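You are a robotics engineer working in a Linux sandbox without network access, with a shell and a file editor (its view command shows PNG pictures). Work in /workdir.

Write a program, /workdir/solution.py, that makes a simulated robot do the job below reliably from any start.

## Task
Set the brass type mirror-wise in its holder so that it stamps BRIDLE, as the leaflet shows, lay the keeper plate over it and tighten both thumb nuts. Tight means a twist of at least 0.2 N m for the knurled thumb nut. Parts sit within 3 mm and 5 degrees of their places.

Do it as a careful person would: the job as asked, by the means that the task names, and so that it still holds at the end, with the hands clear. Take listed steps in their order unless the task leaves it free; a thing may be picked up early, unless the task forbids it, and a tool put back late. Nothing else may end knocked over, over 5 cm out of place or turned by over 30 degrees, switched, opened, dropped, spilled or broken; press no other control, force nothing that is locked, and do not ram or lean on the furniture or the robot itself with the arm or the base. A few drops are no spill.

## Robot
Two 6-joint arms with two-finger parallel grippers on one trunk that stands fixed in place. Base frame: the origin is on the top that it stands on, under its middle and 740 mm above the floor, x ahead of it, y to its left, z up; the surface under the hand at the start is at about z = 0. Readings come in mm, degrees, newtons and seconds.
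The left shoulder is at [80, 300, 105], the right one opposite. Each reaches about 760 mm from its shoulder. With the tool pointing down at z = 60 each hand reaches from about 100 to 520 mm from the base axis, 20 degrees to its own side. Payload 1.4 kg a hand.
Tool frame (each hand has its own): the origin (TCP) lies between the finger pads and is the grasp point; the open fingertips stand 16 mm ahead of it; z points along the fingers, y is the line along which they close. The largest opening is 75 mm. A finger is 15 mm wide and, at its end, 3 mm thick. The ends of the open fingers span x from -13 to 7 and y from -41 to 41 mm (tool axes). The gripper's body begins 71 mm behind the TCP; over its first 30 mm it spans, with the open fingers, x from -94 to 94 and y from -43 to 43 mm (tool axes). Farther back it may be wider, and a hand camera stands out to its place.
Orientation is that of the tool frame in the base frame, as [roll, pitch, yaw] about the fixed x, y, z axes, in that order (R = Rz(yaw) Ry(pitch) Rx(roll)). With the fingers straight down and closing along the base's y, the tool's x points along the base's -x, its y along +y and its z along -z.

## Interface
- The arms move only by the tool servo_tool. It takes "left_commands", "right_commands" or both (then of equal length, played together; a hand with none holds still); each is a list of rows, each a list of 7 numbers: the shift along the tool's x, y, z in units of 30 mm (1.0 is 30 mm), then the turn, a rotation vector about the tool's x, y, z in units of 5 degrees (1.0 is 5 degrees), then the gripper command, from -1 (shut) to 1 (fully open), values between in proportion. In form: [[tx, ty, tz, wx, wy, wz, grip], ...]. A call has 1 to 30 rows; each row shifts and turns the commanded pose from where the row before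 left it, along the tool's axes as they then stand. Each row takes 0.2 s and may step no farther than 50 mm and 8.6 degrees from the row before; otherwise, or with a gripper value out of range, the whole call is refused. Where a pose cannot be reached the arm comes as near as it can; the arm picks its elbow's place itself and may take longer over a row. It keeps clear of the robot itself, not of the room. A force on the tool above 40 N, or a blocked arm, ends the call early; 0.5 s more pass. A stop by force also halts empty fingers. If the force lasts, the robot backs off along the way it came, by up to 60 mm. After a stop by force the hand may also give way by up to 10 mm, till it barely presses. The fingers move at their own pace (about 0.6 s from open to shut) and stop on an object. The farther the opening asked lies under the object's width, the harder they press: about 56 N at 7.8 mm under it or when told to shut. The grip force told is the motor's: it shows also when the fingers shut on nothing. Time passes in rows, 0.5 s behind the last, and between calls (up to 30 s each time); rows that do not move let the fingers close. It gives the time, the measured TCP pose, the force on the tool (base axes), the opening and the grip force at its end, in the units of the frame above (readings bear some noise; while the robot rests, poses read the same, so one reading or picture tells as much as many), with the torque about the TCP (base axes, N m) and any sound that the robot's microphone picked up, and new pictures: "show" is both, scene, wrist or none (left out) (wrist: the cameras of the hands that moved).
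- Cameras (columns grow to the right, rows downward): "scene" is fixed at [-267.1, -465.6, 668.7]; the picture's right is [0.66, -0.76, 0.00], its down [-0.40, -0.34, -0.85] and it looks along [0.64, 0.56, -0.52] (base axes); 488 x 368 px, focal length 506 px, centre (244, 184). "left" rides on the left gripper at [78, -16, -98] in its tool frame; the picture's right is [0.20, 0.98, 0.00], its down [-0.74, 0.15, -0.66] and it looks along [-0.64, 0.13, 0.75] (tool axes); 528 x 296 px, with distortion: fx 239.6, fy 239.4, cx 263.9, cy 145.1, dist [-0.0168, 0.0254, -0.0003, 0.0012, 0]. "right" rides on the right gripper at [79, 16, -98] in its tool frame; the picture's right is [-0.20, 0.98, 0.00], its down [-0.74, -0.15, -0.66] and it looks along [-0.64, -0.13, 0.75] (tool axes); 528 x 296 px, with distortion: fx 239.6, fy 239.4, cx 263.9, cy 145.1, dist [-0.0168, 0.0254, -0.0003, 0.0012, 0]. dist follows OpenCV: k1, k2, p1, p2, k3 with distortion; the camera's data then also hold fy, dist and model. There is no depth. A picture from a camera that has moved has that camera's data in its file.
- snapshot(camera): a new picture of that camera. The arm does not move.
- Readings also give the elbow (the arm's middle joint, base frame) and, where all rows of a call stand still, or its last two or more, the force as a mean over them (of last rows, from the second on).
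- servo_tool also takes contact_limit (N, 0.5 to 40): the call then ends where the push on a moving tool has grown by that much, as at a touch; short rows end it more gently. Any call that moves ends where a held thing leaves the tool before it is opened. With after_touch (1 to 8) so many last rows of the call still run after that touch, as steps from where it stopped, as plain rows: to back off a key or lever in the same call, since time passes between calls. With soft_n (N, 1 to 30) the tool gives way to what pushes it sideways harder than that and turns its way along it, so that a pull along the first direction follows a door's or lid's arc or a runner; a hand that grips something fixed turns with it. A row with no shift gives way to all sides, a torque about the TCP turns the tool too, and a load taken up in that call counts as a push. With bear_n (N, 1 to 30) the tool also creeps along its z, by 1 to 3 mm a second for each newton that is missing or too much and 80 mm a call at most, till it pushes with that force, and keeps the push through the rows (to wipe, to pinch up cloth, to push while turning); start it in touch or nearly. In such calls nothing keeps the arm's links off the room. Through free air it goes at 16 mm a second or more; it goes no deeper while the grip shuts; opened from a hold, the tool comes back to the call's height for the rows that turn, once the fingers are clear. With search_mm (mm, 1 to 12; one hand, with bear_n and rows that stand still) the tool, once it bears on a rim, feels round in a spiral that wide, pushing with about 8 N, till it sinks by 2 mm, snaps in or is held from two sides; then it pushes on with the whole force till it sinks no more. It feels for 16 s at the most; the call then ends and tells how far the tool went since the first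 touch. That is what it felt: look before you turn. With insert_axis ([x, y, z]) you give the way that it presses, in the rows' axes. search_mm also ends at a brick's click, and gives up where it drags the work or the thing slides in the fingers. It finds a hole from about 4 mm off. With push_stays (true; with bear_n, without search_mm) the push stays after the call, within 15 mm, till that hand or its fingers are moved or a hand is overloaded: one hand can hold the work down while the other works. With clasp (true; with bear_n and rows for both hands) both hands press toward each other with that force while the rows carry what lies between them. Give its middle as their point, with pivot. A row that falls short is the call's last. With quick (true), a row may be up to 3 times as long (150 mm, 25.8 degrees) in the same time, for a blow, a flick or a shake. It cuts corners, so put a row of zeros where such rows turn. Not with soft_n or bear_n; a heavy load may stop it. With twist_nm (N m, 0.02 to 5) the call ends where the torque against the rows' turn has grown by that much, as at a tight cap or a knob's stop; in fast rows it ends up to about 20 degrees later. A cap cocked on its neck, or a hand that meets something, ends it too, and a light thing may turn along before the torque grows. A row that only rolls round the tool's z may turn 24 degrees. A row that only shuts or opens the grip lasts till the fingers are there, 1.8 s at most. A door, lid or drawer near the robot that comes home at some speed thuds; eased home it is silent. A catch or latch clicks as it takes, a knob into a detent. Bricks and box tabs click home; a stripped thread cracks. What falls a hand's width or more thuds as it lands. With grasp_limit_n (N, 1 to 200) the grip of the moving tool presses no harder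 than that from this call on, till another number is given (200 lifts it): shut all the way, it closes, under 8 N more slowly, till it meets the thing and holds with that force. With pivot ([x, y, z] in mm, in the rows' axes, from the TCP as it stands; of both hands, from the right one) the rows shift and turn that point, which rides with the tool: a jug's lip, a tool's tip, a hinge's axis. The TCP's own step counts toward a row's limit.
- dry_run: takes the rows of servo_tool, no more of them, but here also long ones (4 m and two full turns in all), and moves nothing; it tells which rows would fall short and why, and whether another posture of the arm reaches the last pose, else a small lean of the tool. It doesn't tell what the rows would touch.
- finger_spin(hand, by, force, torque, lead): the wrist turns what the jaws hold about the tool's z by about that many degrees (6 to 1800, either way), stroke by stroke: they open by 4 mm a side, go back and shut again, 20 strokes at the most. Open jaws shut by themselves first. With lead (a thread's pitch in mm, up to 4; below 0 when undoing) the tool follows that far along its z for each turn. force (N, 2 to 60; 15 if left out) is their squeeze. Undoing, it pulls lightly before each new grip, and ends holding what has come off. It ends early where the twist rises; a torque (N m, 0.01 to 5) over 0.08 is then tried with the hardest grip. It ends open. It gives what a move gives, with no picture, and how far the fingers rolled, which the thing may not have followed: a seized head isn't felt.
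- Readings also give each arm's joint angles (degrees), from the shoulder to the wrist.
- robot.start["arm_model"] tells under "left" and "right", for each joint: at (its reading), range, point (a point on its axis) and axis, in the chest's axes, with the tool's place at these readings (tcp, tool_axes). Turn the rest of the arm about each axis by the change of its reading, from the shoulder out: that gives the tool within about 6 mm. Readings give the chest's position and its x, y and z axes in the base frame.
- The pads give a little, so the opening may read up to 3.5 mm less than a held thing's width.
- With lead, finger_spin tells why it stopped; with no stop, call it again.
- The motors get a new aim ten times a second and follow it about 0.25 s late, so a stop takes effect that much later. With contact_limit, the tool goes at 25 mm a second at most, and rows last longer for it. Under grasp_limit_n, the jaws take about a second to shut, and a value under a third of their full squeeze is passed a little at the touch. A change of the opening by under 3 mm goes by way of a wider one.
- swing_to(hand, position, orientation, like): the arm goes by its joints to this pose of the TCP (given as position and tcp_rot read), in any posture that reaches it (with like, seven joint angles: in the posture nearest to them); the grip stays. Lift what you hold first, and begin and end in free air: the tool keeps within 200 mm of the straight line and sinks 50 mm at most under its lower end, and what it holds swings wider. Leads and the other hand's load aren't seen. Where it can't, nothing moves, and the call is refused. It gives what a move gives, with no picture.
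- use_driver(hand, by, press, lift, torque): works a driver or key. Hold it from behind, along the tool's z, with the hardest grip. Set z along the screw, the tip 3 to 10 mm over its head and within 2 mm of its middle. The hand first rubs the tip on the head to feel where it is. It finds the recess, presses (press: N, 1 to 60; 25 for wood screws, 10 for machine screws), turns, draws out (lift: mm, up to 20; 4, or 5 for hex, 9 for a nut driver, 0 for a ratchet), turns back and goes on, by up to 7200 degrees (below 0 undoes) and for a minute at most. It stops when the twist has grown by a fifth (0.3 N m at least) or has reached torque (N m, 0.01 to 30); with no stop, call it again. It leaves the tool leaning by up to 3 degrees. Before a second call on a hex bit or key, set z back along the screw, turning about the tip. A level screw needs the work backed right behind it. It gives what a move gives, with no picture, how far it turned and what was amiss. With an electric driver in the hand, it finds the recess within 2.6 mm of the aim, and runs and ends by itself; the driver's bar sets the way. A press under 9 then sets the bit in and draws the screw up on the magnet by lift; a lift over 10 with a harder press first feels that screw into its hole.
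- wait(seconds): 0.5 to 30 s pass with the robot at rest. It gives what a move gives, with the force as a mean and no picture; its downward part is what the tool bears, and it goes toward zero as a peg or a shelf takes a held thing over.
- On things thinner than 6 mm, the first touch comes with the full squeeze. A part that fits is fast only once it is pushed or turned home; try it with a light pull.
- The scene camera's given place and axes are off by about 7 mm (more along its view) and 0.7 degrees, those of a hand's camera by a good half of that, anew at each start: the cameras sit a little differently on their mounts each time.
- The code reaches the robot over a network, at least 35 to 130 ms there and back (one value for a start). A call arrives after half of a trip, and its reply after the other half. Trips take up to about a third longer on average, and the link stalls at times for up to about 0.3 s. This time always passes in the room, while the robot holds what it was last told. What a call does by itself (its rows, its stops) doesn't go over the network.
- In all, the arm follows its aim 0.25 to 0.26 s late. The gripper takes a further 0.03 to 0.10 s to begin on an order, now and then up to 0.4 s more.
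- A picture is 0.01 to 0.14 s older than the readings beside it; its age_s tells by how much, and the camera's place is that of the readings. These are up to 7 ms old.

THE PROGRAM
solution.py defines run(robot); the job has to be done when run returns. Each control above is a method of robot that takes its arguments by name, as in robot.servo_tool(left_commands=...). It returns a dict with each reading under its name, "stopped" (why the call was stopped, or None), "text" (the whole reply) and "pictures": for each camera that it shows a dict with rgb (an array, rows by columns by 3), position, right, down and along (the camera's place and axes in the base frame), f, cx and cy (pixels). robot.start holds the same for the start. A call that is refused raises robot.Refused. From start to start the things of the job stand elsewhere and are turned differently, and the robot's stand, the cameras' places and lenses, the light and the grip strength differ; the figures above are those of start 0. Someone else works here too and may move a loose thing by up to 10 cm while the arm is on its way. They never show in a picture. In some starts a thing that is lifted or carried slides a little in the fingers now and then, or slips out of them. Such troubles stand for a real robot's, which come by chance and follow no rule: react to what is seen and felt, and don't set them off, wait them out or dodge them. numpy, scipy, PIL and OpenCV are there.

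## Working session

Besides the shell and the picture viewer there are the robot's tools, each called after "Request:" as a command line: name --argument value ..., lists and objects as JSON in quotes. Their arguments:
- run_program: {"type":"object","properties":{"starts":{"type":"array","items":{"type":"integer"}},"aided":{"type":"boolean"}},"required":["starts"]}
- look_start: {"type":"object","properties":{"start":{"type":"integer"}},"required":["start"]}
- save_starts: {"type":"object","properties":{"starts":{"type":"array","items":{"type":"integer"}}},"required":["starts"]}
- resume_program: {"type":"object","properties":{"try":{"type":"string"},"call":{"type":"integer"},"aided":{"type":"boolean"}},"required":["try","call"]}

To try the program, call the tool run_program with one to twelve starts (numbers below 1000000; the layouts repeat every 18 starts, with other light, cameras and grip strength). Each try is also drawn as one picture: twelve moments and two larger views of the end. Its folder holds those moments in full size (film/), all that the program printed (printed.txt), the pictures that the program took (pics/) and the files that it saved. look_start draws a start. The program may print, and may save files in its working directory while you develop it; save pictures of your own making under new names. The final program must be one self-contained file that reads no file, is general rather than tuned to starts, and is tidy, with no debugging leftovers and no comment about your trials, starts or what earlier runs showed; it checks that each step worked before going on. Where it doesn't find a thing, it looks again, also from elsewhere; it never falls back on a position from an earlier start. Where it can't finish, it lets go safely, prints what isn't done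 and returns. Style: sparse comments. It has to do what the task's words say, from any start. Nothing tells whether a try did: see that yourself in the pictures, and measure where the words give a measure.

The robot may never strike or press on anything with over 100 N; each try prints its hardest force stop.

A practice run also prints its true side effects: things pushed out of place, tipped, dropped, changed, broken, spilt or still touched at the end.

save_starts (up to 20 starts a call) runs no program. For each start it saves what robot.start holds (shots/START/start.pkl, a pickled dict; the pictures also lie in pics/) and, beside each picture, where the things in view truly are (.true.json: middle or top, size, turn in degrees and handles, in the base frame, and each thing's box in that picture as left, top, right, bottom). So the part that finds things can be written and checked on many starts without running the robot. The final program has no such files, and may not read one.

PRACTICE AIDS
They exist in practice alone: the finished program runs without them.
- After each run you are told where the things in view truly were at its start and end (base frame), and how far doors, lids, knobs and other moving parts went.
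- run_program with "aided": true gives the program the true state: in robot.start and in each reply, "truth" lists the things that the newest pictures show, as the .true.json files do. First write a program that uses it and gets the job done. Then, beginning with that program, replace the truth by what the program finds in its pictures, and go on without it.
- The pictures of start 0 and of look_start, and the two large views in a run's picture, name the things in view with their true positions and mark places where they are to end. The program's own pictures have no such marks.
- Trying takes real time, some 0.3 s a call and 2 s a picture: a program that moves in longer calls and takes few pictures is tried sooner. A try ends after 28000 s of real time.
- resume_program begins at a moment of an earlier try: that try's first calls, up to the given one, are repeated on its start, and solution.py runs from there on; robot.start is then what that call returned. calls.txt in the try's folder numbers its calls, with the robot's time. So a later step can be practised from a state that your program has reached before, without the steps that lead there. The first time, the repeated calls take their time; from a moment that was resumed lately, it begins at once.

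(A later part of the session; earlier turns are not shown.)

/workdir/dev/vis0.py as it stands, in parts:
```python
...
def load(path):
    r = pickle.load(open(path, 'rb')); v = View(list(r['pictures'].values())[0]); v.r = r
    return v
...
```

```bash
cd /workdir; cat src/c_vision.py
```

```text
# ---------------------------------------------------------------- pictures

class Lens:
    def __init__(self, picture):
        self.size = np.array(picture['rgb'].shape[1::-1])
        self.f = np.array([picture['f'], picture.get('fy', picture['f'])])
        self.centre = np.array([picture['cx'], picture['cy']]) - .5
        self.dist = np.array(picture.get('dist', np.zeros(5)), float)

    def project(self, points):
        z = np.maximum(points[..., 2], 1)
        x, y = points[..., 0] / z, points[..., 1] / z
        r = np.minimum(x * x + y * y, 2)
        k1, k2, p1, p2, k3 = self.dist
        gain = 1 + r * (k1 + r * (k2 + r * k3))
        u = x * gain + 2 * p1 * x * y + p2 * (r + 2 * x * x)
        v = y * gain + 2 * p2 * x * y + p1 * (r + 2 * y * y)
        return np.clip(np.stack([u, v], -1) * self.f + self.centre, -5000, 5000)

    def ray(self, uv):
        K = np.array([[self.f[0], 0, self.centre[0]], [0, self.f[1], self.centre[1]], [0, 0, 1]])
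        return np.r_[cv2.undistortPoints(np.array(uv, float).reshape(1, 1, 2), K, self.dist).ravel(), 1]

    def blank(self):
        return np.zeros(self.size[::-1], np.uint8)

    def fill(self, mask, points):
        hull = cv2.convexHull(np.round(self.project(points)).astype(np.int32))
        return cv2.fillConvexPoly(mask, hull, 1)

    def silhouette(self, shape, M):
        mask = self.blank()
        for lo, hi in shape.boxes:
            corners = carry(M, grid(*zip(lo, hi)))
            if corners[:, 2].min() > 5:
                self.fill(mask, corners)
        return mask

    def hand_mask(self, mount, opening, margin):
        mask, to_camera = self.blank(), inv(mount)
        for side, sections in itertools.product((1, -1), (FINGER[:4], FINGER[3:])):
            self.fill(mask, carry(to_camera, finger_points(opening, side, sections)))
        self.fill(mask, carry(to_camera, grid((-94, 8), (-opening / 2 - 26, opening / 2 + 26), (-56, -85))))
        return grown(mask, margin)

    def sees(self, points, mask):
        uv = self.project(points)
        inside = (points[..., 2] > 30) & (uv > 2).all(-1) & (uv < self.size - 3).all(-1)
        i = np.clip(np.round(uv), 0, self.size - 1).astype(int)
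        return inside & (mask[i[..., 1], i[..., 0]] == 0)


def grown(mask, pixels):
    return cv2.dilate(mask, cv2.getStructuringElement(cv2.MORPH_ELLIPSE, (2 * pixels + 1,) * 2))


def sample(image, uv):
    uv = uv.astype(np.float32)
    return cv2.remap(image, uv[..., 0], uv[..., 1], cv2.INTER_LINEAR, borderMode=cv2.BORDER_REPLICATE)


class View(Lens):
    """One picture, with its pixels sorted by colour against that of the board's wood."""

    def __init__(self, picture):
        super().__init__(picture)
        rgb = picture['rgb'].astype(np.float32)
        self.image = np.sqrt(rgb / 255 + .01)
        self.light = rgb[..., :2].mean(2)
        red, green, blue = np.moveaxis(cv2.GaussianBlur(rgb, (0, 0), .8) + 8, 2, 0)
        warmth, yellow = np.log(red / blue), np.log(green / blue)
        wood = (warmth > .3) & (warmth < 1) & (yellow > .6 * warmth)
        if wood.sum() < 2000:
            wood = green >= np.median(green)
        wood &= green >= np.percentile(green[wood], 50)
        warmth, yellow = warmth - np.median(warmth[wood]), yellow - np.median(yellow[wood])
        self.shade = green / np.median(green[wood])
        self.grey = warmth < -.2
        self.brass = (yellow > .27) & (warmth > .3)
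        self.wood = (np.abs(warmth - .03) < .2) & (yellow > -.12) & (self.shade > .45)
        self.mask = self.blank()
        self.tensors = {}

    def tensor(self, blur):
        if blur not in self.tensors:
            soft = cv2.GaussianBlur(self.image, (0, 0), .6)
            gx, gy = cv2.Sobel(soft, -1, 1, 0) / 8, cv2.Sobel(soft, -1, 0, 1) / 8
            t = np.dstack([(gx * gx).sum(2), (gx * gy).sum(2), (gy * gy).sum(2)])
            t /= (t[..., :1] + t[..., 2:] + .025 ** 2)
            self.tensors[blur] = cv2.GaussianBlur(t, (0, 0), blur)
        return self.tensors[blur]

    def edge_offsets(self, uv, normal, reach):
        """Distance along each normal to the likeliest edge, and how clear that edge is."""
        s = np.arange(-reach - 1, reach + 1.01, .25)
        tangent = normal[:, ::-1] * (1, -1)
        across = uv[:, None] + s[:, None] * normal[:, None]
        profile = sum(sample(self.image, across + k * tangent[:, None]) for k in (-1, 0, 1)) / 3
        slope, s = norm(profile[:, 6:] - profile[:, :-6], axis=2), s[4:-4]
        peak = (slope[:, 1:-1] >= slope[:, :-2]) & (slope[:, 1:-1] > slope[:, 2:])
        score = peak * np.minimum(slope[:, 1:-1], .25) * np.exp(-.5 * (s / (.6 * reach)) ** 2)
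        best, rows = score.argmax(1), np.arange(len(uv))
        a, b, c = (slope[rows, best + k] for k in range(3))
        fraction = np.clip(.5 * (a - c) / np.minimum(a - 2 * b + c, -1e-9), -1, 1)
        return s[best] + .25 * fraction, np.clip((b - .03) / .1, 0, 1) * (score.max(1) > 0)

    def face(self, M, xs=FACE_X, ys=FACE_Y):
        """A block's lettered face seen square on, and which of it is in sight."""
        x, y = np.meshgrid(xs, ys)
        points = carry(M, np.dstack([x, y, np.full_like(x, FACE_HEIGHT)]))
        return sample(self.light, self.project(points)), self.sees(points, self.mask)


class Fit:
    """Fits a shape's edges to a picture. M takes the shape to the camera; cov is M's prior, in the shape's frame."""

    def __init__(self, view, shape, M, cov, blockers=()):
        self.view, self.shape, self.prior, self.blockers = view, shape, M, blockers
        self.cov = cov + 1e-6 * np.eye(6)
        self.M, self.support, self.count = M, 0.0, 0

    def edges(self, M):
        """Visible samples: pixel, normal, and pixel motion for each freedom of the pose."""
        rows = self.shape.outline(inv(M)[:3, 3])
        points = carry(M, rows[:, :3])
        keep = self.view.sees(points, self.view.mask)
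        for shape, N in self.blockers:
            if keep.any():
                back = inv(N)
                keep[keep] = ~shape.hides(carry(back, points[keep]), back[:3, 3], .8)
        rows, points = rows[keep], points[keep]
        uv = self.view.project(points)
        tangent = self.view.project(points + .5 * rows[:, 3:] @ M[:3, :3].T) - uv
        length = norm(tangent, axis=1)
        normal = tangent[:, ::-1] * (-1, 1) / (length[:, None] + 1e-9)
        slope = np.zeros((len(uv), 2, 3))
        slope[:, 0, 0] = slope[:, 1, 1] = 1
        slope[:, :, 2] = -points[:, :2] / points[:, 2:]
        slope = slope * (self.view.f[0] / points[:, 2])[:, None, None] @ M[:3, :3]
        motion = np.concatenate([slope, np.radians(np.cross(rows[:, None, :3], slope))], 2)
        keep = length * points[:, 2] / self.view.f[0] > .12
        return uv[keep], normal[keep], motion[keep]

    def search(self, M, cov, seed):
        """Cross-entropy search for the pose whose edges best match the picture's."""
        rng = np.random.default_rng(seed)
        for _ in range(7):
            uv, normal, motion = self.edges(M)
            if len(uv) < 12:
                break
            some = rng.permutation(len(uv))[:160]
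            uv, normal, motion = uv[some], normal[some], motion[some]
            draws = rng.standard_normal((1200, 6)) @ np.linalg.cholesky(cov + 1e-6 * np.eye(6)).T
            moved = np.einsum('nij,hj->hni', motion, draws)
            spread = (moved * normal).sum(2).std()
            if spread < 1.0:
                break
            t = sample(self.view.tensor(3.0 if spread > 7 else 1.6 if spread > 3 else .8), uv + moved)
            nx, ny = normal.T
            score = ((t[..., 0] - t[..., 2]) * (nx * nx - ny * ny) + 4 * t[..., 1] * nx * ny).mean(1)
            best = draws[np.argsort(-score)[:14]]
            mean = np.average(best, 0, 1 / np.arange(1, 15))
            M, cov = M @ twist(mean), .7 * np.cov((best - mean).T) + .06 * cov
        return M

    def refine(self, M, reaches=(4, 3, 2, 2, 1.5, 1.5)):
        stiffness = np.linalg.inv(self.cov)
        self.support = self.count = 0
        for reach in reaches:
            uv, normal, motion = self.edges(M)
            if len(uv) < 12:
                self.support = self.count = 0
                return self
            offset, clear = self.view.edge_offsets(uv, normal, reach)
            J, away, step = np.einsum('ni,nij->nj', normal, motion), twist_of(inv(self.prior) @ M), np.zeros(6)
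            for _ in range(3):
                weight = clear / (1 + ((offset - J @ step) / (reach / 3)) ** 2)
                step = np.linalg.solve(J.T @ (J * weight[:, None]) + stiffness,
                                       J.T @ (weight * offset) - stiffness @ away)
            M, miss = M @ twist(step), offset - J @ step
            self.M, self.count = M, len(uv)
            self.support = np.mean(np.minimum(1, 2 * clear) * np.exp(-(miss / .9) ** 2))
            Q, self.A = np.linalg.qr(J * np.sqrt(weight)[:, None])
            self.b = Q.T @ (np.sqrt(weight) * miss)
        away = twist_of(inv(self.prior) @ M)
        self.surprise = away @ stiffness @ away
        return self

    def best(self, starts, tries=2):
        """Refines from each (pose, covariance) start, with and without a search, and keeps the best outcome."""
        outcomes = []
        for M, cov in starts:
            poses = [M]
            for seed in range(tries):
                found = self.search(M, cov, seed)
                if found is not M:
                    poses.append(found)
            for start in poses:
                self.refine(start)
                if self.count:
                    outcomes.append((self.support - .003 * min(self.surprise, 30), dict(vars(self))))
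        if outcomes:
            vars(self).update(max(outcomes, key=lambda outcome: outcome[0])[1])
        return self


def read_letter(view, M):
    """Match of each letter with a block's face, upright and upside down; empty if too little of it is in sight."""
    face, seen = view.face(M)
    if seen.mean() < .55 or inv(M)[2, 3] - FACE_HEIGHT < .3 * norm(M[:3, 3]):
        return {}, 0.0
    face = face[seen] - face[seen].mean()
    scores = {}
    for name, template in TEMPLATES.items():
        for spin, t in ((0, template), (180, template[::-1, ::-1])):
            t = t[seen] - t[seen].mean()
            scores[name, spin] = face @ t / (norm(face) * norm(t) + 1e-6)
    return scores, seen.mean()


def find_letter(view, M, span=20, yaws=range(0, 360, 10)):
    """Searches the plane round an upright block's pose for lettered faces: (score, letter, pose), best first."""
    half = round(span / FACE_PITCH)
    xs, ys = np.arange(-13 - half, 14 + half) * FACE_PITCH, np.arange(-14 - half, 15 + half) * FACE_PITCH
    best = {}
    for yaw in yaws:
        N = M @ pose(R=rot('z', yaw))
        face, seen = view.face(N, xs, ys)
        shape = TEMPLATES['B'].shape
        whole = cv2.matchTemplate(seen.astype(np.float32), np.ones(shape, np.float32), cv2.TM_CCORR) > .93 * np.prod(shape)
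        for name, template in TEMPLATES.items():
            match = cv2.matchTemplate(face, template, cv2.TM_CCOEFF_NORMED) * whole
            _, score, _, (i, j) = cv2.minMaxLoc(match)
            if score > best.get(name, (0,))[0]:
                best[name] = score, name, N @ pose(((i - half) * FACE_PITCH, (j - half) * FACE_PITCH, 0))
    return sorted(best.values(), key=lambda found: -found[0])


def find_slab(view, camera, height, inside, outside, yaws, cell=2.5):
    """Searches a level plane for grey patches inside and none outside, each (x0, x1, y0, y1): (score, pose)."""
    xs, ys = np.arange(60, 720, cell), np.arange(-420, 640, cell)
    x, y = np.meshgrid(xs, ys)
    points = carry(inv(camera), np.dstack([x, y, np.full_like(x, height)]))
    seen = view.sees(points, view.mask) & (points[..., 2] < 520)
    vote = (2 * sample(view.grey.astype(np.float32), view.project(points)) - 1) * seen
    half = int(np.abs(outside).max() * 1.1 / cell)
    offsets = np.dstack(np.meshgrid(*[np.arange(-half, half + 1) * cell] * 2))
    best = 0.0, None
    for yaw in yaws:
        u, v = np.moveaxis(offsets @ rot('z', yaw)[:2, :2], 2, 0)
        kernel = np.zeros(u.shape, np.float32)
        for sign, patches in ((1, inside), (-1, outside)):
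            for x0, x1, y0, y1 in patches:
                patch = (u >= x0) & (u <= x1) & (v >= y0) & (v <= y1)
                kernel += sign * patch / (2 * patch.sum() * len(patches))
        _, score, _, (i, j) = cv2.minMaxLoc(cv2.filter2D(vote.astype(np.float32), -1, kernel, borderType=cv2.BORDER_CONSTANT))
        if score > best[0]:
            best = score, flat(xs[i], ys[j], height, yaw)
    return best


def blobs(mask, least):
    n, labels, stats, centres = cv2.connectedComponentsWithStats(mask.astype(np.uint8))
    found = [(labels == i, stats[i, cv2.CC_STAT_AREA], centres[i]) for i in range(1, n)
             if stats[i, cv2.CC_STAT_AREA] >= least]
    return sorted(found, key=lambda blob: -blob[1])
```

```bash
cd /workdir; cat dev/base.py; cat solution.py; cat dev/vis0.py; cat dev/mont.py; cat lay.py
```

```text
import numpy as np, cv2, pickle
from scipy.spatial.transform import Rotation as Rot
np.set_printoptions(precision=2, suppress=True, linewidth=200)

def rot(axis, deg):
    c, s = np.cos(np.radians(deg)), np.sin(np.radians(deg))
    i, j = {'x': (1, 2), 'y': (2, 0), 'z': (0, 1)}[axis]
    R = np.eye(3); R[i, i] = R[j, j] = c; R[i, j] = -s; R[j, i] = s
    return R
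def rpy(a): return rot('z', a[2]) @ rot('y', a[1]) @ rot('x', a[0])
DOWN = np.diag([-1., 1., -1.])
def pose(p, R=np.eye(3)):
    T = np.eye(4); T[:3, :3] = R; T[:3, 3] = p
    return T
inv = np.linalg.inv
def rv(R): return np.degrees(Rot.from_matrix(R[:3, :3]).as_rotvec())
LO = np.array([-148, -88, 2, -88, 2, -118.]); HI = np.array([173, 118, 175, 88, 178, 118.])
def fk(q, sg):
    A = rot('z', -sg * q[0]); th = q[1] + q[2] + q[3] - 180
    W = np.array([60, 300 * sg, 105]) + A @ (np.array([20, 0, 0]) + rot('y', q[1]) @ [0, 0, 264] + rot('y', q[1] + q[2] - 90) @ [245, 0, 60] + rot('y', th) @ [0, 0, -74])
    R = A @ rot('y', th) @ rot('x', sg * (q[4] - 90)) @ rot('z', sg * q[5]) @ DOWN
    return pose(W + R @ [44, 0, 166.3], R)
def ik(T, sg):
    R = T[:3, :3]; W = T[:3, 3] - R @ [44, 0, 166.3] - [60, 300 * sg, 105]
    az = np.degrees(np.arctan2(W[1], W[0]))
    M = rot('z', -az) @ R @ DOWN
    th = np.degrees(np.arctan2(M[0, 2], M[2, 2])); s5 = np.degrees(np.arcsin(-M[1, 2])); s6 = np.degrees(np.arctan2(M[1, 0], M[1, 1]))
    J = np.array([np.hypot(W[0], W[1]) - 20, 0, W[2]]) - rot('y', th) @ [0, 0, -74]
    d = np.hypot(J[0], J[2]); l2 = np.hypot(245, 60)
    c = (d * d - 264 ** 2 - l2 ** 2) / (2 * 264 * l2)
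    if abs(c) > 1: return None
    e = np.arccos(c)
    q2 = np.degrees(np.arctan2(J[0], J[2]) - np.arctan2(l2 * np.sin(e), 264 + l2 * np.cos(e)))
    q3 = np.degrees(e + np.arctan2(60, 245))
    return np.array([-sg * az, q2, q3, th + 180 - q2 - q3, 90 + sg * s5, sg * s6])
def ok(q, m=3): return q is not None and (q > LO + m).all() and (q < HI - m).all()
def tool(p, yaw, sg, lean=0):
    az = np.degrees(np.arctan2(p[1] - 300 * sg, p[0] - 60))
    return pose(p, rot('z', az) @ rot('y', -lean) @ rot('z', yaw - az) @ DOWN)
def least_lean(p, yaw, sg, lo=0):
    for lean in range(lo, 50, 2):
        T = tool(p, yaw, sg, lean)
        if ok(ik(T, sg)): return T
class Arm:
    def __init__(s, robot, side):
        s.robot, s.side, s.grip = robot, side, 1.0
        s.sg = 1 if side == 'left' else -1
        s.take(robot.start); s.cmd = s.T.copy(); s.log = []
    def take(s, r):
        s.r = r
        s.T = pose(r[s.side + '_position'], rpy(r[s.side + '_tcp_rot']))
    def row(s, T):
        D = inv(s.cmd) @ T; s.cmd = T
        return [float(x) for x in (*(D[:3, 3] / 30), *(rv(D) / 5), s.grip)]
    def send(s, rows, **kw):
        for i in range(0, len(rows), 30):
            r = s.robot.servo_tool(**{s.side + '_commands': rows[i:i + 30]}, **kw)
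            s.take(r)
        s.log.append(dict(cmd=s.cmd, T=s.T, r={k: v for k, v in r.items() if k not in ('pictures', 'truth')}))
        return r
    def go(s, T, rest=1, **kw):
        q0, q1 = ik(s.cmd, s.sg), ik(T, s.sg)
        n = int(max(1, np.ceil(np.linalg.norm(T[:3, 3] - s.cmd[:3, 3]) / 35), np.ceil(np.linalg.norm(rv(inv(s.cmd) @ T)) / 6.5)))
        rows = [s.row(fk(q0 + (q1 - q0) * (i + 1) / n, s.sg)) for i in range(n)]
        rows += [s.row(s.cmd) for _ in range(rest)]
        r = s.send(rows, **kw)
        if r['stopped']: print('stopped', r['stopped'])
        return r
    def snap(s, name):
        r = s.robot.snapshot(camera=s.side)
        pickle.dump(dict(r, T=s.T, cmd=s.cmd, side=s.side, last={k: v for k, v in s.r.items() if k != 'pictures'}), open(name + '.pkl', 'wb'))
        return r
import numpy as np, cv2, pickle
from scipy.spatial.transform import Rotation as Rot
np.set_printoptions(precision=2, suppress=True, linewidth=200)

def rot(axis, deg):
    c, s = np.cos(np.radians(deg)), np.sin(np.radians(deg))
    i, j = {'x': (1, 2), 'y': (2, 0), 'z': (0, 1)}[axis]
    R = np.eye(3); R[i, i] = R[j, j] = c; R[i, j] = -s; R[j, i] = s
    return R
def rpy(a): return rot('z', a[2]) @ rot('y', a[1]) @ rot('x', a[0])
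DOWN = np.diag([-1., 1., -1.])
def pose(p, R=np.eye(3)):
    T = np.eye(4); T[:3, :3] = R; T[:3, 3] = p
    return T
inv = np.linalg.inv
def rv(R): return np.degrees(Rot.from_matrix(R[:3, :3]).as_rotvec())
LO = np.array([-148, -88, 2, -88, 2, -118.]); HI = np.array([173, 118, 175, 88, 178, 118.])
def fk(q, sg):
    A = rot('z', -sg * q[0]); th = q[1] + q[2] + q[3] - 180
    W = np.array([60, 300 * sg, 105]) + A @ (np.array([20, 0, 0]) + rot('y', q[1]) @ [0, 0, 264] + rot('y', q[1] + q[2] - 90) @ [245, 0, 60] + rot('y', th) @ [0, 0, -74])
    R = A @ rot('y', th) @ rot('x', sg * (q[4] - 90)) @ rot('z', sg * q[5]) @ DOWN
    return pose(W + R @ [44, 0, 166.3], R)
def ik(T, sg):
    R = T[:3, :3]; W = T[:3, 3] - R @ [44, 0, 166.3] - [60, 300 * sg, 105]
    az = np.degrees(np.arctan2(W[1], W[0]))
    M = rot('z', -az) @ R @ DOWN
    th = np.degrees(np.arctan2(M[0, 2], M[2, 2])); s5 = np.degrees(np.arcsin(-M[1, 2])); s6 = np.degrees(np.arctan2(M[1, 0], M[1, 1]))
    J = np.array([np.hypot(W[0], W[1]) - 20, 0, W[2]]) - rot('y', th) @ [0, 0, -74]
    d = np.hypot(J[0], J[2]); l2 = np.hypot(245, 60)
    c = (d * d - 264 ** 2 - l2 ** 2) / (2 * 264 * l2)
    if abs(c) > 1: return None
    e = np.arccos(c)
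    q2 = np.degrees(np.arctan2(J[0], J[2]) - np.arctan2(l2 * np.sin(e), 264 + l2 * np.cos(e)))
    q3 = np.degrees(e + np.arctan2(60, 245))
    return np.array([-sg * az, q2, q3, th + 180 - q2 - q3, 90 + sg * s5, sg * s6])
def ok(q, m=3): return q is not None and (q > LO + m).all() and (q < HI - m).all()
def tool(p, yaw, sg, lean=0):
    az = np.degrees(np.arctan2(p[1] - 300 * sg, p[0] - 60))
    return pose(p, rot('z', az) @ rot('y', -lean) @ rot('z', yaw - az) @ DOWN)
def least_lean(p, yaw, sg, lo=0):
    for lean in range(lo, 50, 2):
        T = tool(p, yaw, sg, lean)
        if ok(ik(T, sg)): return T
class Arm:
    def __init__(s, robot, side):
        s.robot, s.side, s.grip = robot, side, 1.0
        s.sg = 1 if side == 'left' else -1
        s.take(robot.start); s.cmd = s.T.copy(); s.log = []
    def take(s, r):
        s.r = r
        s.T = pose(r[s.side + '_position'], rpy(r[s.side + '_tcp_rot']))
    def row(s, T):
        D = inv(s.cmd) @ T; s.cmd = T
        return [float(x) for x in (*(D[:3, 3] / 30), *(rv(D) / 5), s.grip)]
    def send(s, rows, **kw):
        for i in range(0, len(rows), 30):
            r = s.robot.servo_tool(**{s.side + '_commands': rows[i:i + 30]}, **kw)
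            s.take(r)
        s.log.append(dict(cmd=s.cmd, T=s.T, r={k: v for k, v in r.items() if k not in ('pictures', 'truth')}))
        return r
    def go(s, T, rest=1, **kw):
        q0, q1 = ik(s.cmd, s.sg), ik(T, s.sg)
        n = int(max(1, np.ceil(np.linalg.norm(T[:3, 3] - s.cmd[:3, 3]) / 35), np.ceil(np.linalg.norm(rv(inv(s.cmd) @ T)) / 6.5)))
        rows = [s.row(fk(q0 + (q1 - q0) * (i + 1) / n, s.sg)) for i in range(n)]
        rows += [s.row(s.cmd) for _ in range(rest)]
        r = s.send(rows, **kw)
        if r['stopped']: print('stopped', r['stopped'])
        return r
    def snap(s, name):
        r = s.robot.snapshot(camera=s.side)
        pickle.dump(dict(r, T=s.T, cmd=s.cmd, side=s.side, last={k: v for k, v in s.r.items() if k != 'pictures'}), open(name + '.pkl', 'wb'))
        return r
def run(robot):
    L = Arm(robot, 'left'); R = Arm(robot, 'right')
    for A, p in ((L, [250, 330, 110]), (R, [230, -100, 110])):
        A.go(tool(p, 0, A.sg))
        for i, g in enumerate((1, .5, 0, -.5, -1)):
            A.grip = g; A.go(A.cmd, rest=5); A.snap(f'{A.side[0]}{i}'); print(A.r[A.side + '_gripper_width'])
        A.grip = 1
    R.go(pose([300, -190, 170], rot('z', 80) @ rot('y', -38) @ DOWN)); R.grip = -1; R.go(R.cmd, rest=4)
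    for i, (p, yaw) in enumerate((([330, 30, 110], 0), ([330, 30, 110], -90), ([330, 50, 110], 60), ([250, 30, 150], 0), ([250, 0, 150], -90), ([250, 0, 150], -160))):
        T = tool(p, yaw, 1); print(ik(T, 1), ik(R.cmd, -1))
        L.go(T); R.r = L.r; r = R.snap(f'g{i}'); pickle.dump(L.T, open(f'gT{i}.pkl', 'wb'))
import sys; sys.path.insert(0,'/workdir/dev')
from base import *
from mont import montage
class View:
    def __init__(s, pic):
        s.rgb = pic['rgb']; s.f = np.array([pic['f'], pic.get('fy', pic['f'])]); s.c = np.array([pic['cx'], pic['cy']]) - 0.5
        s.k = np.array(pic.get('dist', np.zeros(5)))
        U, _, V = np.linalg.svd(np.array([pic['right'], pic['down'], pic['along']]).T)
        s.T = pose(pic['position'], U @ V)
        s.img = np.sqrt(s.rgb.astype(np.float32) / 255 + 0.01)
        s.mask = np.zeros(s.rgb.shape[:2], np.uint8)
    def pix(s, P):
        z = np.maximum(P[..., 2], 1); x, y = P[..., 0] / z, P[..., 1] / z
        r = np.minimum(x * x + y * y, 2.0); k1, k2, p1, p2, _ = s.k; g = 1 + k1 * r + k2 * r * r
        return np.stack([x * g + 2 * p1 * x * y + p2 * (r + 2 * x * x), y * g + p1 * (r + 2 * y * y) + 2 * p2 * x * y], -1) * s.f + s.c
    def ray(s, uv):
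        K = np.array([[s.f[0], 0, s.c[0]], [0, s.f[1], s.c[1]], [0, 0, 1]])
        n = cv2.undistortPoints(np.array(uv, float).reshape(-1, 1, 2), K, s.k).reshape(-1, 2)
        return np.c_[n, np.ones(len(n))]
def tf(T, P): return np.asarray(P) @ T[:3, :3].T + T[:3, 3]
def load(path):
    r = pickle.load(open(path, 'rb')); v = View(list(r['pictures'].values())[0]); v.r = r
    return v
def rectify(v, M, x0, x1, y0, y1, z, ppm):
    X, Y = np.meshgrid(np.arange(x0, x1, 1 / ppm), np.arange(y1, y0, -1 / ppm))
    uv = v.pix(tf(M, np.stack([X, Y, X * 0 + z], -1))).astype(np.float32)
    return cv2.remap(v.rgb, uv[..., 0], uv[..., 1], cv2.INTER_CUBIC)
def crop(v, x0, y0, w, h, k):
    im = v.rgb[::-1, ::-1, ::-1][y0:y0 + h, x0:x0 + w]
    im = (255 * (im / 255.) ** 0.7).astype(np.uint8)
    im = cv2.resize(im, None, fx=k, fy=k, interpolation=cv2.INTER_CUBIC)
    return im
import sys, cv2, numpy as np
def montage(ims, out, cols=2, scale=1.0, rot=False):
    ims=[cv2.resize(i[::-1,::-1] if rot else i,None,fx=scale,fy=scale,interpolation=cv2.INTER_CUBIC) for i in ims]
    h=max(i.shape[0] for i in ims); w=max(i.shape[1] for i in ims)
    rows=(len(ims)+cols-1)//cols
    M=np.zeros((rows*h,cols*w,3),np.uint8)
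    for k,i in enumerate(ims):
        if i.ndim==2: i=np.dstack([i]*3)
        M[k//cols*h:k//cols*h+i.shape[0],k%cols*w:k%cols*w+i.shape[1]]=i
    cv2.imwrite(out,M)
if __name__=='__main__':
    out,cols,scale,rot=sys.argv[1],int(sys.argv[2]),float(sys.argv[3]),int(sys.argv[4])
    montage([cv2.imread(f) for f in sys.argv[5:]],out,cols,scale,rot)
import json,pickle,sys,numpy as np
for s in map(int,sys.argv[1:]):
    th={}
    for c in ('scene','left','right'):
        for t in json.load(open(f'shots/{s}/pics/000_{c}.true.json'))['things']:
            th[(t['name'],tuple(t['centre']))]=t
    d=pickle.load(open(f'shots/{s}/start.pkl','rb'))
    p=d['pictures']['scene']
    print('--',s,'scene',p['position'],p['f'],p['rgb'].shape,'L',d['left_position'],'R',d['right_position'], 'fL',d['pictures']['left']['f'])
    print('   ','; '.join(f"{k[0].replace('brass letter ','').replace(' block','').replace('brass type ','').replace('knurled thumb ','').replace('slotted keeper ','').replace('steel type ','')} {int(k[1][0])},{int(k[1][1])},{int(k[1][2])} y{int(t['yaw'])}" + (f" t{t['tilt']}" if t['tilt'] else '') for k,t in sorted(th.items())))
```

```bash
cd /workdir; python3 lay.py 0 1 2 3 4 5 6 7 8 9 10 11 12 13 14 15 16 17; ls shots/0 shots/0/pics; python3 -c "
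import pickle,json
s=pickle.load(open('shots/0/start.pkl','rb'))
print(s.keys())
print(s['text'][:1500])
print({k:(v if k!='rgb' else v.shape) for k,v in s['pictures']['left'].items()})
"; cat shots/0/pics/*left*.true.json | head -c 3000
```

```text
-- 0 scene [-267.1 -465.6  668.7] 505.5 (368, 488, 3) L [399.2, 296.1, 112.4] R [397.9, -296.3, 120.1] fL 239.6
    b 238,26,26 y53; d 439,458,26 y-64; e 355,187,26 y27; h 270,-170,26 y-84; i 412,-124,26 y80; l 352,51,26 y85; p 270,440,26 y-95; r 501,318,26 y-38; t 410,370,26 y-97; leaflet 629,135,142 y-90; work board 450,135,10 y-90; nut 438,-254,15 y26; nut 478,207,15 y-5; plate 285,185,23 y-90; holder 415,135,28 y-90
-- 1 scene [ -308.2 -1013.9  1302.4] 505.5 (368, 488, 3) L [396.9, 296.2, 112.1] R [398.3, -296.6, 118.9] fL 239.6
    b 438,-191,26 y-152; d 208,394,26 y-121; e 494,256,26 y88; i 469,-106,26 y14; l 342,-144,26 y-163; p 270,440,26 y-95; t 410,370,26 y-97; leaflet 629,135,142 y-90; work board 450,135,10 y-90; coiled belt strap 697,276,446 y-113; nut 310,26,15 y-30; nut 481,148,15 y-114; plate 285,185,23 y-90; holder 415,135,28 y-90
-- 2 scene [  48.5   99.4 1076.6] 484.9 (368, 488, 3) L [398.4, 295.8, 103.5] R [398.8, -295.8, 118.8] fL 239.6
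    b 428,-115,26 y82; d 504,454,26 y-58; e 544,30,26 y-6; h 320,-220,26 y-84; i 445,-179,26 y-45; l 277,49,26 y-31; p 320,390,26 y-95; r 316,341,26 y145; t 460,320,26 y-97; leaflet 679,85,142 y-90; work board 500,85,10 y-90; nut 483,-306,15 y-112; nut 547,305,15 y160; plate 335,135,23 y-90; holder 465,85,28 y-90
-- 3 scene [-364.6 -754.2  846.3] 505.5 (368, 488, 3) L [396.7, 296.2, 108.5] R [400.6, -296.1, 116.7] fL 239.6
    b 352,105,26 y-80; d 194,343,26 y-13; e 504,161,26 y-173; i 287,-223,26 y-108; l 244,17,26 y-85; p 270,440,26 y-95; r 492,451,26 y-101; t 410,370,26 y-97; leaflet 629,135,142 y-90; work board 450,135,10 y-90; nut 193,44,15 y-158; nut 362,497,15 y95; plate 285,185,23 y-90; holder 415,135,28 y-90
-- 4 scene [ -53.4 -870.3  991.8] 505.5 (368, 488, 3) L [242.5, 491.1, 108.4] R [397.7, -296.5, 119.1] fL 239.6
    b 432,-147,26 y103; d 369,444,26 y14; e 211,416,26 y5; h 270,-170,26 y-84; i 174,18,26 y-149; l 197,118,26 y-139; p 270,440,26 y-95; r 483,177,26 y128; t 410,370,26 y-97; work board 450,135,10 y-90; nut 451,517,15 y28; nut 470,-89,15 y57; plate 285,185,23 y-90; holder 415,135,28 y-90
-- 5 scene [ -19.  -451.   868.4] 458.5 (368, 488, 3) L [399.2, 296.7, 120.1] R [396.8, -296.8, 125.9] fL 239.6
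    d 550,258,26 y58; e 271,88,26 y141; i 543,-122,26 y-143; l 464,-310,26 y50; p 320,390,26 y-95; r 236,286,26 y111; t 460,320,26 y-97; leaflet 679,85,142 y-90; work board 500,85,10 y-90; nut 398,61,15 y-14; nut 438,252,15 y159; plate 335,135,23 y-90; holder 465,85,28 y-90
-- 6 scene [-320.5 -669.3 1031.2] 505.5 (368, 488, 3) L [398.6, 296.2, 111.8] R [397.8, -296.4, 119.2] fL 239.6
    b 257,-148,26 y147; d 512,385,26 y29; e 521,139,26 y177; h 320,-220,26 y-84; i 257,45,26 y45; l 439,-107,26 y-24; p 320,390,26 y-95; r 459,387,26 y-178; t 460,320,26 y-97; leaflet 679,85,142 y-90; work board 500,85,10 y-90; nut 403,-295,15 y-149; nut 510,447,15 y-50; plate 335,135,23 y-90; holder 465,85,28 y-90
-- 7 scene [  94.   113.9 1035.7] 487.0 (368, 488, 3) L [398.2, 296.4, 112.4] R [398.5, -296.7, 119.2] fL 239.6
    b 402,176,26 y-101; d 400,93,26 y118; e 461,252,26 y-115; h 320,-220,26 y-84; i 532,-10,26 y-70; l 422,-153,26 y176; p 320,390,26 y-95; t 460,320,26 y-97; leaflet 679,85,142 y-90; work board 500,85,10 y-90; nut 390,222,15 y85; nut 478,-112,15 y56; plate 335,135,23 y-90; holder 465,85,28 y-90
-- 8 scene [ 169.7 -205.2 1025.5] 454.8 (368, 488, 3) L [399.1, 297.1, 111.2] R [398.6, -296.7, 118.3] fL 239.6
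    b 543,66,26 y129; d 230,98,26 y98; e 498,471,26 y155; h 320,-220,26 y-84; i 459,-196,26 y163; l 366,-161,26 y-27; p 320,390,26 y-95; r 403,87,26 y82; t 460,320,26 y-97; leaflet 679,85,142 y-90; work board 500,85,10 y-90; nut 518,-120,15 y-62; nut 539,286,15 y-14; plate 335,135,23 y-90; holder 465,85,28 y-90
-- 9 scene [  85.3 -610.5  704.8] 463.6 (368, 488, 3) L [398.0, 296.1, 112.4] R [398.7, -296.3, 118.9] fL 239.6
    b 356,-178,26 y-23; d 218,344,26 y113; e 355,562,10 y170 t90; h 270,-170,26 y-84; i 232,44,26 y168; l 416,-246,26 y-136; p 270,440,26 y-95; r 334,399,26 y-169; t 410,370,26 y-97; leaflet 629,135,142 y-90; work board 450,135,10 y-90; nut 301,488,15 y-30; nut 440,-56,15 y23; plate 285,185,23 y-90; holder 415,135,28 y-90
-- 10 scene [ -63.7 -527.  1217.1] 505.5 (368, 488, 3) L [284.1, 577.3, 77.6] R [398.7, -296.6, 118.1] fL 239.6
    b 472,118,26 y1; d 361,494,26 y-151; e 469,451,26 y-172; l 199,149,26 y-128; p 270,440,26 y-95; r 407,501,26 y158; t 410,370,26 y-97; work board 450,135,10 y-90; nut 296,17,15 y27; nut 410,294,15 y58; plate 285,185,23 y-90; holder 415,135,28 y-90
-- 11 scene [-134.4 -751.  1046.1] 505.5 (368, 488, 3) L [397.7, 296.3, 112.1] R [398.4, -296.8, 119.0] fL 239.6
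    b 444,-163,26 y152; d 277,501,26 y106; e 223,345,26 y-171; i 151,36,26 y22; l 274,-249,26 y-147; p 220,440,26 y-95; r 344,444,26 y-129; t 360,370,26 y-97; leaflet 579,135,142 y-90; work board 400,135,10 y-90; coiled belt strap 647,182,443 y-46; coiled belt strap 647,276,446 y-113; nut 132,-70,15 y79; nut 182,210,15 y172; plate 235,185,23 y-90; holder 365,135,28 y-90
-- 12 scene [-438.3 -789.1 1421.2] 505.5 (368, 488, 3) L [398.1, 296.7, 112.6] R [399.0, -296.6, 118.7] fL 239.6
    b 318,-234,26 y134; d 154,306,26 y64; e 299,76,26 y1; h 220,-170,26 y-84; i 156,-111,26 y-107; l 435,-172,26 y-26; r 351,424,26 y-66; t 360,370,26 y-97; leaflet 579,135,142 y-90; work board 400,135,10 y-90; coiled belt strap 647,276,446 y-113; coiled belt strap 647,370,449 y180; nut 147,-25,15 y67; nut 300,357,15 y135; plate 235,185,23 y-90; holder 365,135,28 y-90
-- 13 scene [ -88.6  -66.2 1389.8] 505.5 (368, 488, 3) L [398.7, 296.8, 109.1] R [399.1, -296.3, 118.5] fL 239.6
    b 254,-139,26 y109; d 499,468,26 y22; e 518,258,26 y-82; h 320,-220,26 y-84; i 522,-170,26 y-124; l 510,-230,26 y86; p 320,390,26 y-95; r 359,461,26 y-55; t 460,320,26 y-97; leaflet 679,85,142 y-90; work board 500,85,10 y-90; nut 276,309,15 y15; nut 284,25,15 y-97; plate 335,135,23 y-90; holder 465,85,28 y-90
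-- 14 scene [-465.1 -845.8  379.8] 505.5 (368, 488, 3) L [398.0, 296.4, 112.5] R [399.1, -296.5, 119.1] fL 239.6
    b 532,-35,26 y-82; d 392,153,26 y-143; e 529,393,26 y-171; h 320,-220,26 y-84; i 502,-290,26 y16; l 407,-172,26 y21; p 320,390,26 y-95; r 379,442,26 y-150; t 460,320,26 y-97; leaflet 679,85,142 y-90; work board 500,85,10 y-90; nut 539,214,15 y-162; nut 545,-250,15 y-177; plate 335,135,23 y-90; holder 465,85,28 y-90
-- 15 scene [-447.9 -841.8  443.6] 505.5 (368, 488, 3) L [396.7, 296.6, 119.0] R [398.7, -296.5, 119.0] fL 239.6
    b 455,-140,26 y31; d 417,336,26 y-4; e 521,358,26 y-166; h 320,-220,26 y-84; i 452,-296,26 y-57; l 379,-286,26 y37; p 320,390,26 y-95; r 268,391,26 y173; t 460,320,26 y-97; leaflet 679,85,142 y-90; work board 500,85,10 y-90; nut 320,-168,15 y-128; nut 424,428,15 y-132; plate 335,135,23 y-90; holder 465,85,28 y-90
-- 16 scene [ -167.  -1142.   1172.7] 505.5 (368, 488, 3) L [397.3, 296.7, 110.7] R [398.4, -296.9, 117.6] fL 239.6
    b 375,-146,26 y-2; d 390,297,26 y-103; e 443,492,26 y-112; h 320,-170,26 y-84; i 540,-49,26 y-47; l 260,80,26 y-53; p 320,440,26 y-95; r 266,293,26 y138; t 460,370,26 y-97; leaflet 679,135,142 y-90; work board 500,135,10 y-90; nut 369,-234,15 y87; nut 511,293,15 y-66; plate 335,185,23 y-90; holder 465,135,28 y-90
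-- 17 scene [-519.6 -654.3  871.4] 505.5 (368, 488, 3) L [398.8, 296.4, 124.5] R [398.7, -296.8, 126.3] fL 239.6
    b 292,95,26 y23; d 439,441,26 y129; e 152,175,26 y39; h 220,-170,26 y-84; i 305,35,26 y-47; l 447,-108,26 y-65; r 424,234,26 y-74; t 360,370,26 y-97; leaflet 579,135,142 y-90; work board 400,135,10 y-90; coiled belt strap 647,276,446 y-113; coiled belt strap 647,370,449 y180; nut 335,328,15 y11; nut 337,-251,15 y175; plate 235,185,23 y-90; holder 365,135,28 y-90
shots/0:
pics
start.pkl

shots/0/pics:
000_left.json
000_left.png
000_left.true.json
000_right.json
000_right.png
000_right.true.json
000_scene.json
000_scene.png
000_scene.true.json
dict_keys(['stopped', 'text', 'time_s', 'left_position', 'left_tcp_rot', 'left_contact_force', 'left_moment', 'left_gripper_width', 'left_finger_force', 'left_joint angles', 'left_elbow', 'right_position', 'right_tcp_rot', 'right_contact_force', 'right_moment', 'right_gripper_width', 'right_finger_force', 'right_joint angles', 'right_elbow', 'chest position', 'chest axes', 'pictures', 'arm_model'])
time_s: 0.0
left_position: [399.2, 296.1, 112.4]
left_tcp_rot: [-179.6, -0.7, -180.0]
left_contact_force: [-0.7, 0.4, -0.9]
left_moment: [0.0, -0.04, -0.03]
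left_gripper_width: 74.9
left_finger_force: 0.1
left_joint angles: [0.4, 25.6, 0.0, 76.1, 79.0, 89.6, 0.4]
left_elbow: [195.0, 296.4, 342.1]
right_position: [397.9, -296.3, 120.1]
right_tcp_rot: [179.6, -1.9, 179.9]
right_contact_force: [-0.4, 0.3, 0.7]
right_moment: [0.02, -0.02, 0.02]
right_gripper_width: 74.9
right_finger_force: 0.0
right_joint angles: [0.4, 26.6, 0.0, 73.2, 82.1, 89.6, 0.5]
right_elbow: [198.9, -300.8, 340.6]
chest position: [0.1, 0.1, 104.9]
chest axes: [[1.0, 0.0, 0.0], [0.0, 1.0, 0.0], [0.0, 0.0, 1.0]]
{'position': array([322. , 279. , 211.6]), 'right': array([-0.2034,  0.9791, -0.0039]), 'down': array([0.7464, 0.1576, 0.6466]), 'along': array([ 0.6336,  0.1286, -0.7629]), 'f': 239.6, 'cx': 263.9, 'cy': 145.1, 'fy': 239.4, 'dist': array([-0.0168,  0.0254, -0.0003,  0.0012,  0.    ]), 'model': 'radial', 'age_s': 0.103, 'rgb': (296, 528, 3)}
{"time_s": 0.0, "things": [{"name": "brass letter b block", "centre": [238.0, 26.0, 26.0], "size": [20.0, 32.0, 34.0], "yaw": 53.0, "tilt": 0, "foot_top_z": [9.0, 43.0]}, {"name": "brass letter r block", "centre": [501.0, 318.0, 26.0], "size": [20.0, 32.0, 34.0], "yaw": -38.0, "tilt": 0, "foot_top_z": [9.0, 43.0], "box": [253, 143, 285, 184]}, {"name": "brass letter i block", "centre": [412.0, -124.0, 26.0], "size": [20.0, 32.0, 34.0], "yaw": 80.0, "tilt": 0, "foot_top_z": [9.0, 43.0]}, {"name": "brass letter d block", "centre": [439.0, 458.0, 26.0], "size": [20.0, 32.0, 34.0], "yaw": -64.0, "tilt": 0, "foot_top_z": [9.0, 43.0], "box": [402, 112, 444, 156]}, {"name": "brass letter l block", "centre": [352.0, 51.0, 26.0], "size": [20.0, 32.0, 34.0], "yaw": 85.0, "tilt": 0, "foot_top_z": [9.0, 43.0]}, {"name": "brass letter e block", "centre": [355.0, 187.0, 26.0], "size": [20.0, 32.0, 34.0], "yaw": 27.0, "tilt":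 0, "foot_top_z": [9.0, 43.0], "box": [86, -9, 129, 4]}, {"name": "slotted keeper plate", "centre": [285.0, 185.0, 23.0], "size": [232.0, 46.0, 8.0], "yaw": -90.0, "tilt": 0, "foot_top_z": [19.0, 27.0]}, {"name": "knurled thumb nut", "centre": [478.0, 207.0, 15.0], "size": [28.0, 26.0, 12.0], "yaw": -5.0, "tilt": 0, "foot_top_z": [9.0, 21.0], "box": [149, 114, 176, 138]}, {"name": "knurled thumb nut", "centre": [438.0, -254.0, 15.0], "size": [28.0, 26.0, 12.0], "yaw": 26.0, "tilt": 0, "foot_top_z": [9.0, 21.0]}, {"name": "brass letter t block", "centre": [410.0, 370.0, 26.0], "size": [20.0, 32.0, 34.0], "yaw": -97.0, "tilt": 0, "foot_top_z": [9.0, 43.0], "box": [325, 69, 370, 118]}, {"name": "steel type holder", "centre": [415.0, 135.0, 28.0], "size": [236.0, 58.0, 37.0], "yaw": -90.0, "tilt": 0, "foot_top_z": [9.0, 46.0], "box": [-19, -4, 215, 112]}, {"name": "brass type work board", "centre": [450.0, 135.0, 10.0], "size": [800.0, 560.0, 19.0], "yaw": -90.0, "tilt": 0, "foot_top_z": [0.0, 19.0], "box": [-20, -15, 550, 257]}, {"name": "brass letter h block", "centre": [270.0, -170.0, 26.0], "size": [20.0, 32.0, 34.0], "yaw": -84.0, "tilt": 0, "foot_top_z": [9.0, 43.0]}, {"name": "brass letter p block", "centre": [270.0, 440.0, 26.0], "size": [20.0, 32.0, 34.0], "yaw": -95.0, "tilt": 0, "foot_top_z": [9.0, 43.0]}, {"name": "brass type leaflet", "centre": [629.0, 135.0, 142.0], "size": [420.0, 193.0, 265.0], "yaw": -90.0, "tilt": 0, "foot_top_z": [9.0, 274.0], "box": [-19, 145, 286, 304]}]}
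```

View /workdir/start0/pics/000_scene.png

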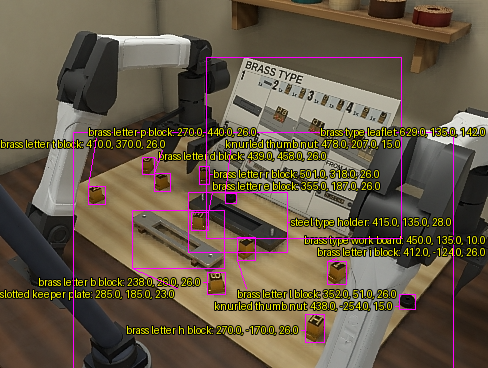

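```bash
cd /workdir; ls runs/004_start0 | head -50; python3 dev/mp.py /tmp/m.png 3 1 004_start0 v00 v01 v02 v03 v04 v05 v06 v07 v08 v09 v10 v11 2>&1 | tail -3; cat dev/mp.py; cat dev/t6.py | head -120
```

```text
calls.txt
film
film.png
log.pkl
pics
printed.txt
solution.py
v00.pkl
v01.pkl
v02.pkl
v03.pkl
v04.pkl
v05.pkl
v06.pkl
v07.pkl
v08.pkl
v09.pkl
v10.pkl
v11.pkl
v12.pkl
v13.pkl
v14.pkl
v15.pkl
v16.pkl
v17.pkl
v18.pkl
v19.pkl
v20.pkl
v21.pkl
v22.pkl
v23.pkl
v24.pkl
v25.pkl
v26.pkl
v27.pkl
v28.pkl
v29.pkl
    r=pickle.load(open(f'{run}/{n}.pkl','rb')); im=list(r['pictures'].values())[0]['rgb'][::-1,::-1,::-1].copy()
                  ~~~~^^^^^^^^^^^^^^^^^^^^^^^
FileNotFoundError: [Errno 2] No such file or directory: '004_start0/v00.pkl'
import sys,pickle; sys.path.insert(0,'dev')
from mont import *
out,cols,scale,run=sys.argv[1],int(sys.argv[2]),float(sys.argv[3]),sys.argv[4]
ims=[]
for n in sys.argv[5:]:
    r=pickle.load(open(f'{run}/{n}.pkl','rb')); im=list(r['pictures'].values())[0]['rgb'][::-1,::-1,::-1].copy()
    cv2.putText(im,n,(4,14),0,0.5,(0,255,255),1); ims.append(im)
montage(ims,out,cols,scale)
from fit0 import *
X0 = {1: np.array([[0.2036, -0.7388, -0.6424, 78.5], [0.9791, 0.1536, 0.1337, -16.3], [-0.0001, -0.6562, 0.7546, -98.1], [0.0, 0.0, 0.0, 1.0]])}
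F = np.diag([1, -1, 1, 1.]); X0[-1] = F @ X0[1] @ np.diag([-1, 1, 1, 1.])
p = np.array([2.5, 8, 6.5, -5, 12, 21, -6.8, -53, 2.5])
def model(p, h):
    P0 = (7, 0, 16); P1 = (7, p[0], 16); P2 = p[1:4]; P3 = (p[4], p[5], -42); P4 = (p[6], 0, 16); P5 = (p[7], p[8], -38)
    S = np.vstack([seg(P1, P2, n=10), seg(P2, P3, n=12, trim=3), seg(P0, P4, n=6), seg(P4, P5, n=16, trim=3), seg(P0, P1, n=2, trim=.5)]); S[:, 1] += h
    return np.vstack([S, S * [1, -1, 1, 1, -1, 1]])
obs = []; M = []
for s in range(18):
    d = pickle.load(open(f'/workdir/shots/{s}/start.pkl', 'rb'))
    for side, sg in (('left', 1), ('right', -1)):
        v = View(d['pictures'][side]); h = d[side + '_gripper_width'] / 2
        v.img = np.log(v.rgb.astype(np.float32) + 10) * .25
        best = (-1, 0)
        for dz in (-8, -4, 0, 4, 8):
            C = coarse(v, X0[sg] @ delta([0, 0, dz, 0, 0, 0]), model(p, h), 24)
            uv, n, good = project(v, C, model(p, h)); d_, w = find(v, uv, n, 2.5)
            if w.sum() > best[0]: best = w.sum(), C
        C = best[1]; tip = tf(inv(C), [7, 0, 10]); T = X0[sg].copy(); T[:3, 3] = np.array([7, 0, 10]) - T[:3, :3] @ tip
        obs.append((v, h, len(M))); M.append([sg, T])
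for k, side in enumerate('lr'):
    for i in (1, 2):
        v = load(f'/workdir/runs/005_start0/{side}{i}.pkl'); v.img = np.log(v.rgb.astype(np.float32) + 10) * .25
        if i == 1: obs.append((v, v.r['last'][v.r['side'] + '_gripper_width'] / 2, k))
for reach in (6, 6, 5, 4, 4, 3, 3, 2, 2, 1.5, 1.5):
    nP = len(p); N = nP + 6 * len(M); H = np.zeros((N, N)); b = np.zeros(N); rs = []
    for v, h, j in obs:
        C = M[j][1]; S = model(p, h); uv, n, good = project(v, C, S)
        d, w = find(v, uv, n, reach); w = good * w / np.sqrt(1 + (d / (reach / 3)) ** 2); rs.append(np.median(abs(d)))
        f = lambda C, P: ((v.pix(tf(inv(C), P[:, :3])) - uv) * n).sum(1)
        J = np.zeros((len(S), N))
        for a in range(nP): J[:, a] = f(C, model(p + np.eye(nP)[a] * .01, h)) / .01
        for a in range(6): J[:, nP + 6 * j + a] = f(C @ delta(np.eye(6)[a] * .01), S) / .01
        J *= w[:, None]; H += J.T @ J; b += J.T @ (w * d)
    for j, (sg, T) in enumerate(M):
        D = inv(X0[sg]) @ T; e = np.r_[D[:3, 3], rv(D)]; W = 1 / np.array([3, 3, 4, .3, .3, .3]) ** 2 * .25; i = nP + 6 * j + np.arange(6)
        H[i, i] += W; b[i] -= W * e
    x = np.linalg.solve(H + .05 * np.eye(N), b); p += x[:nP]
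    for j in range(len(M)): M[j][1] = M[j][1] @ delta(x[nP + 6 * j:][:6])
print(p); print(np.round(rs, 2))
E = np.array([np.r_[(inv(X0[sg]) @ T)[:3, 3], rv(inv(X0[sg]) @ T)] for sg, T in M]); print(E[:6], E.mean(0), E.std(0), abs(E).max(0))
print(np.mean([T[:3,3]*[1,sg,1] for sg,T in M],0), M[0][1][:3,3], M[1][1][:3,3]); v=obs[0][0]; C=M[0][1]
for uv in ((410,21),(470,73),(459,99),(398,66),(362,22),(70,12),(98,66),(135,26),(255,21),(245,44),(212,43)):
    r=C[:3,:3]@v.ray([527-uv[0],295-uv[1]])[0]; print(uv,[(C[:3,3]+r*(x-C[0,3])/r[0]).round(0) for x in (15,-10,-45)])
ims = []
for j in (0, 1, 8, 21):
    v, h, _ = obs[j]; C = M[j][1]
    ims.append(overlay(v, C, model(p, h))[:430, 100:960])
montage(ims, '/workdir/pics/m.png', 2, .8)
```

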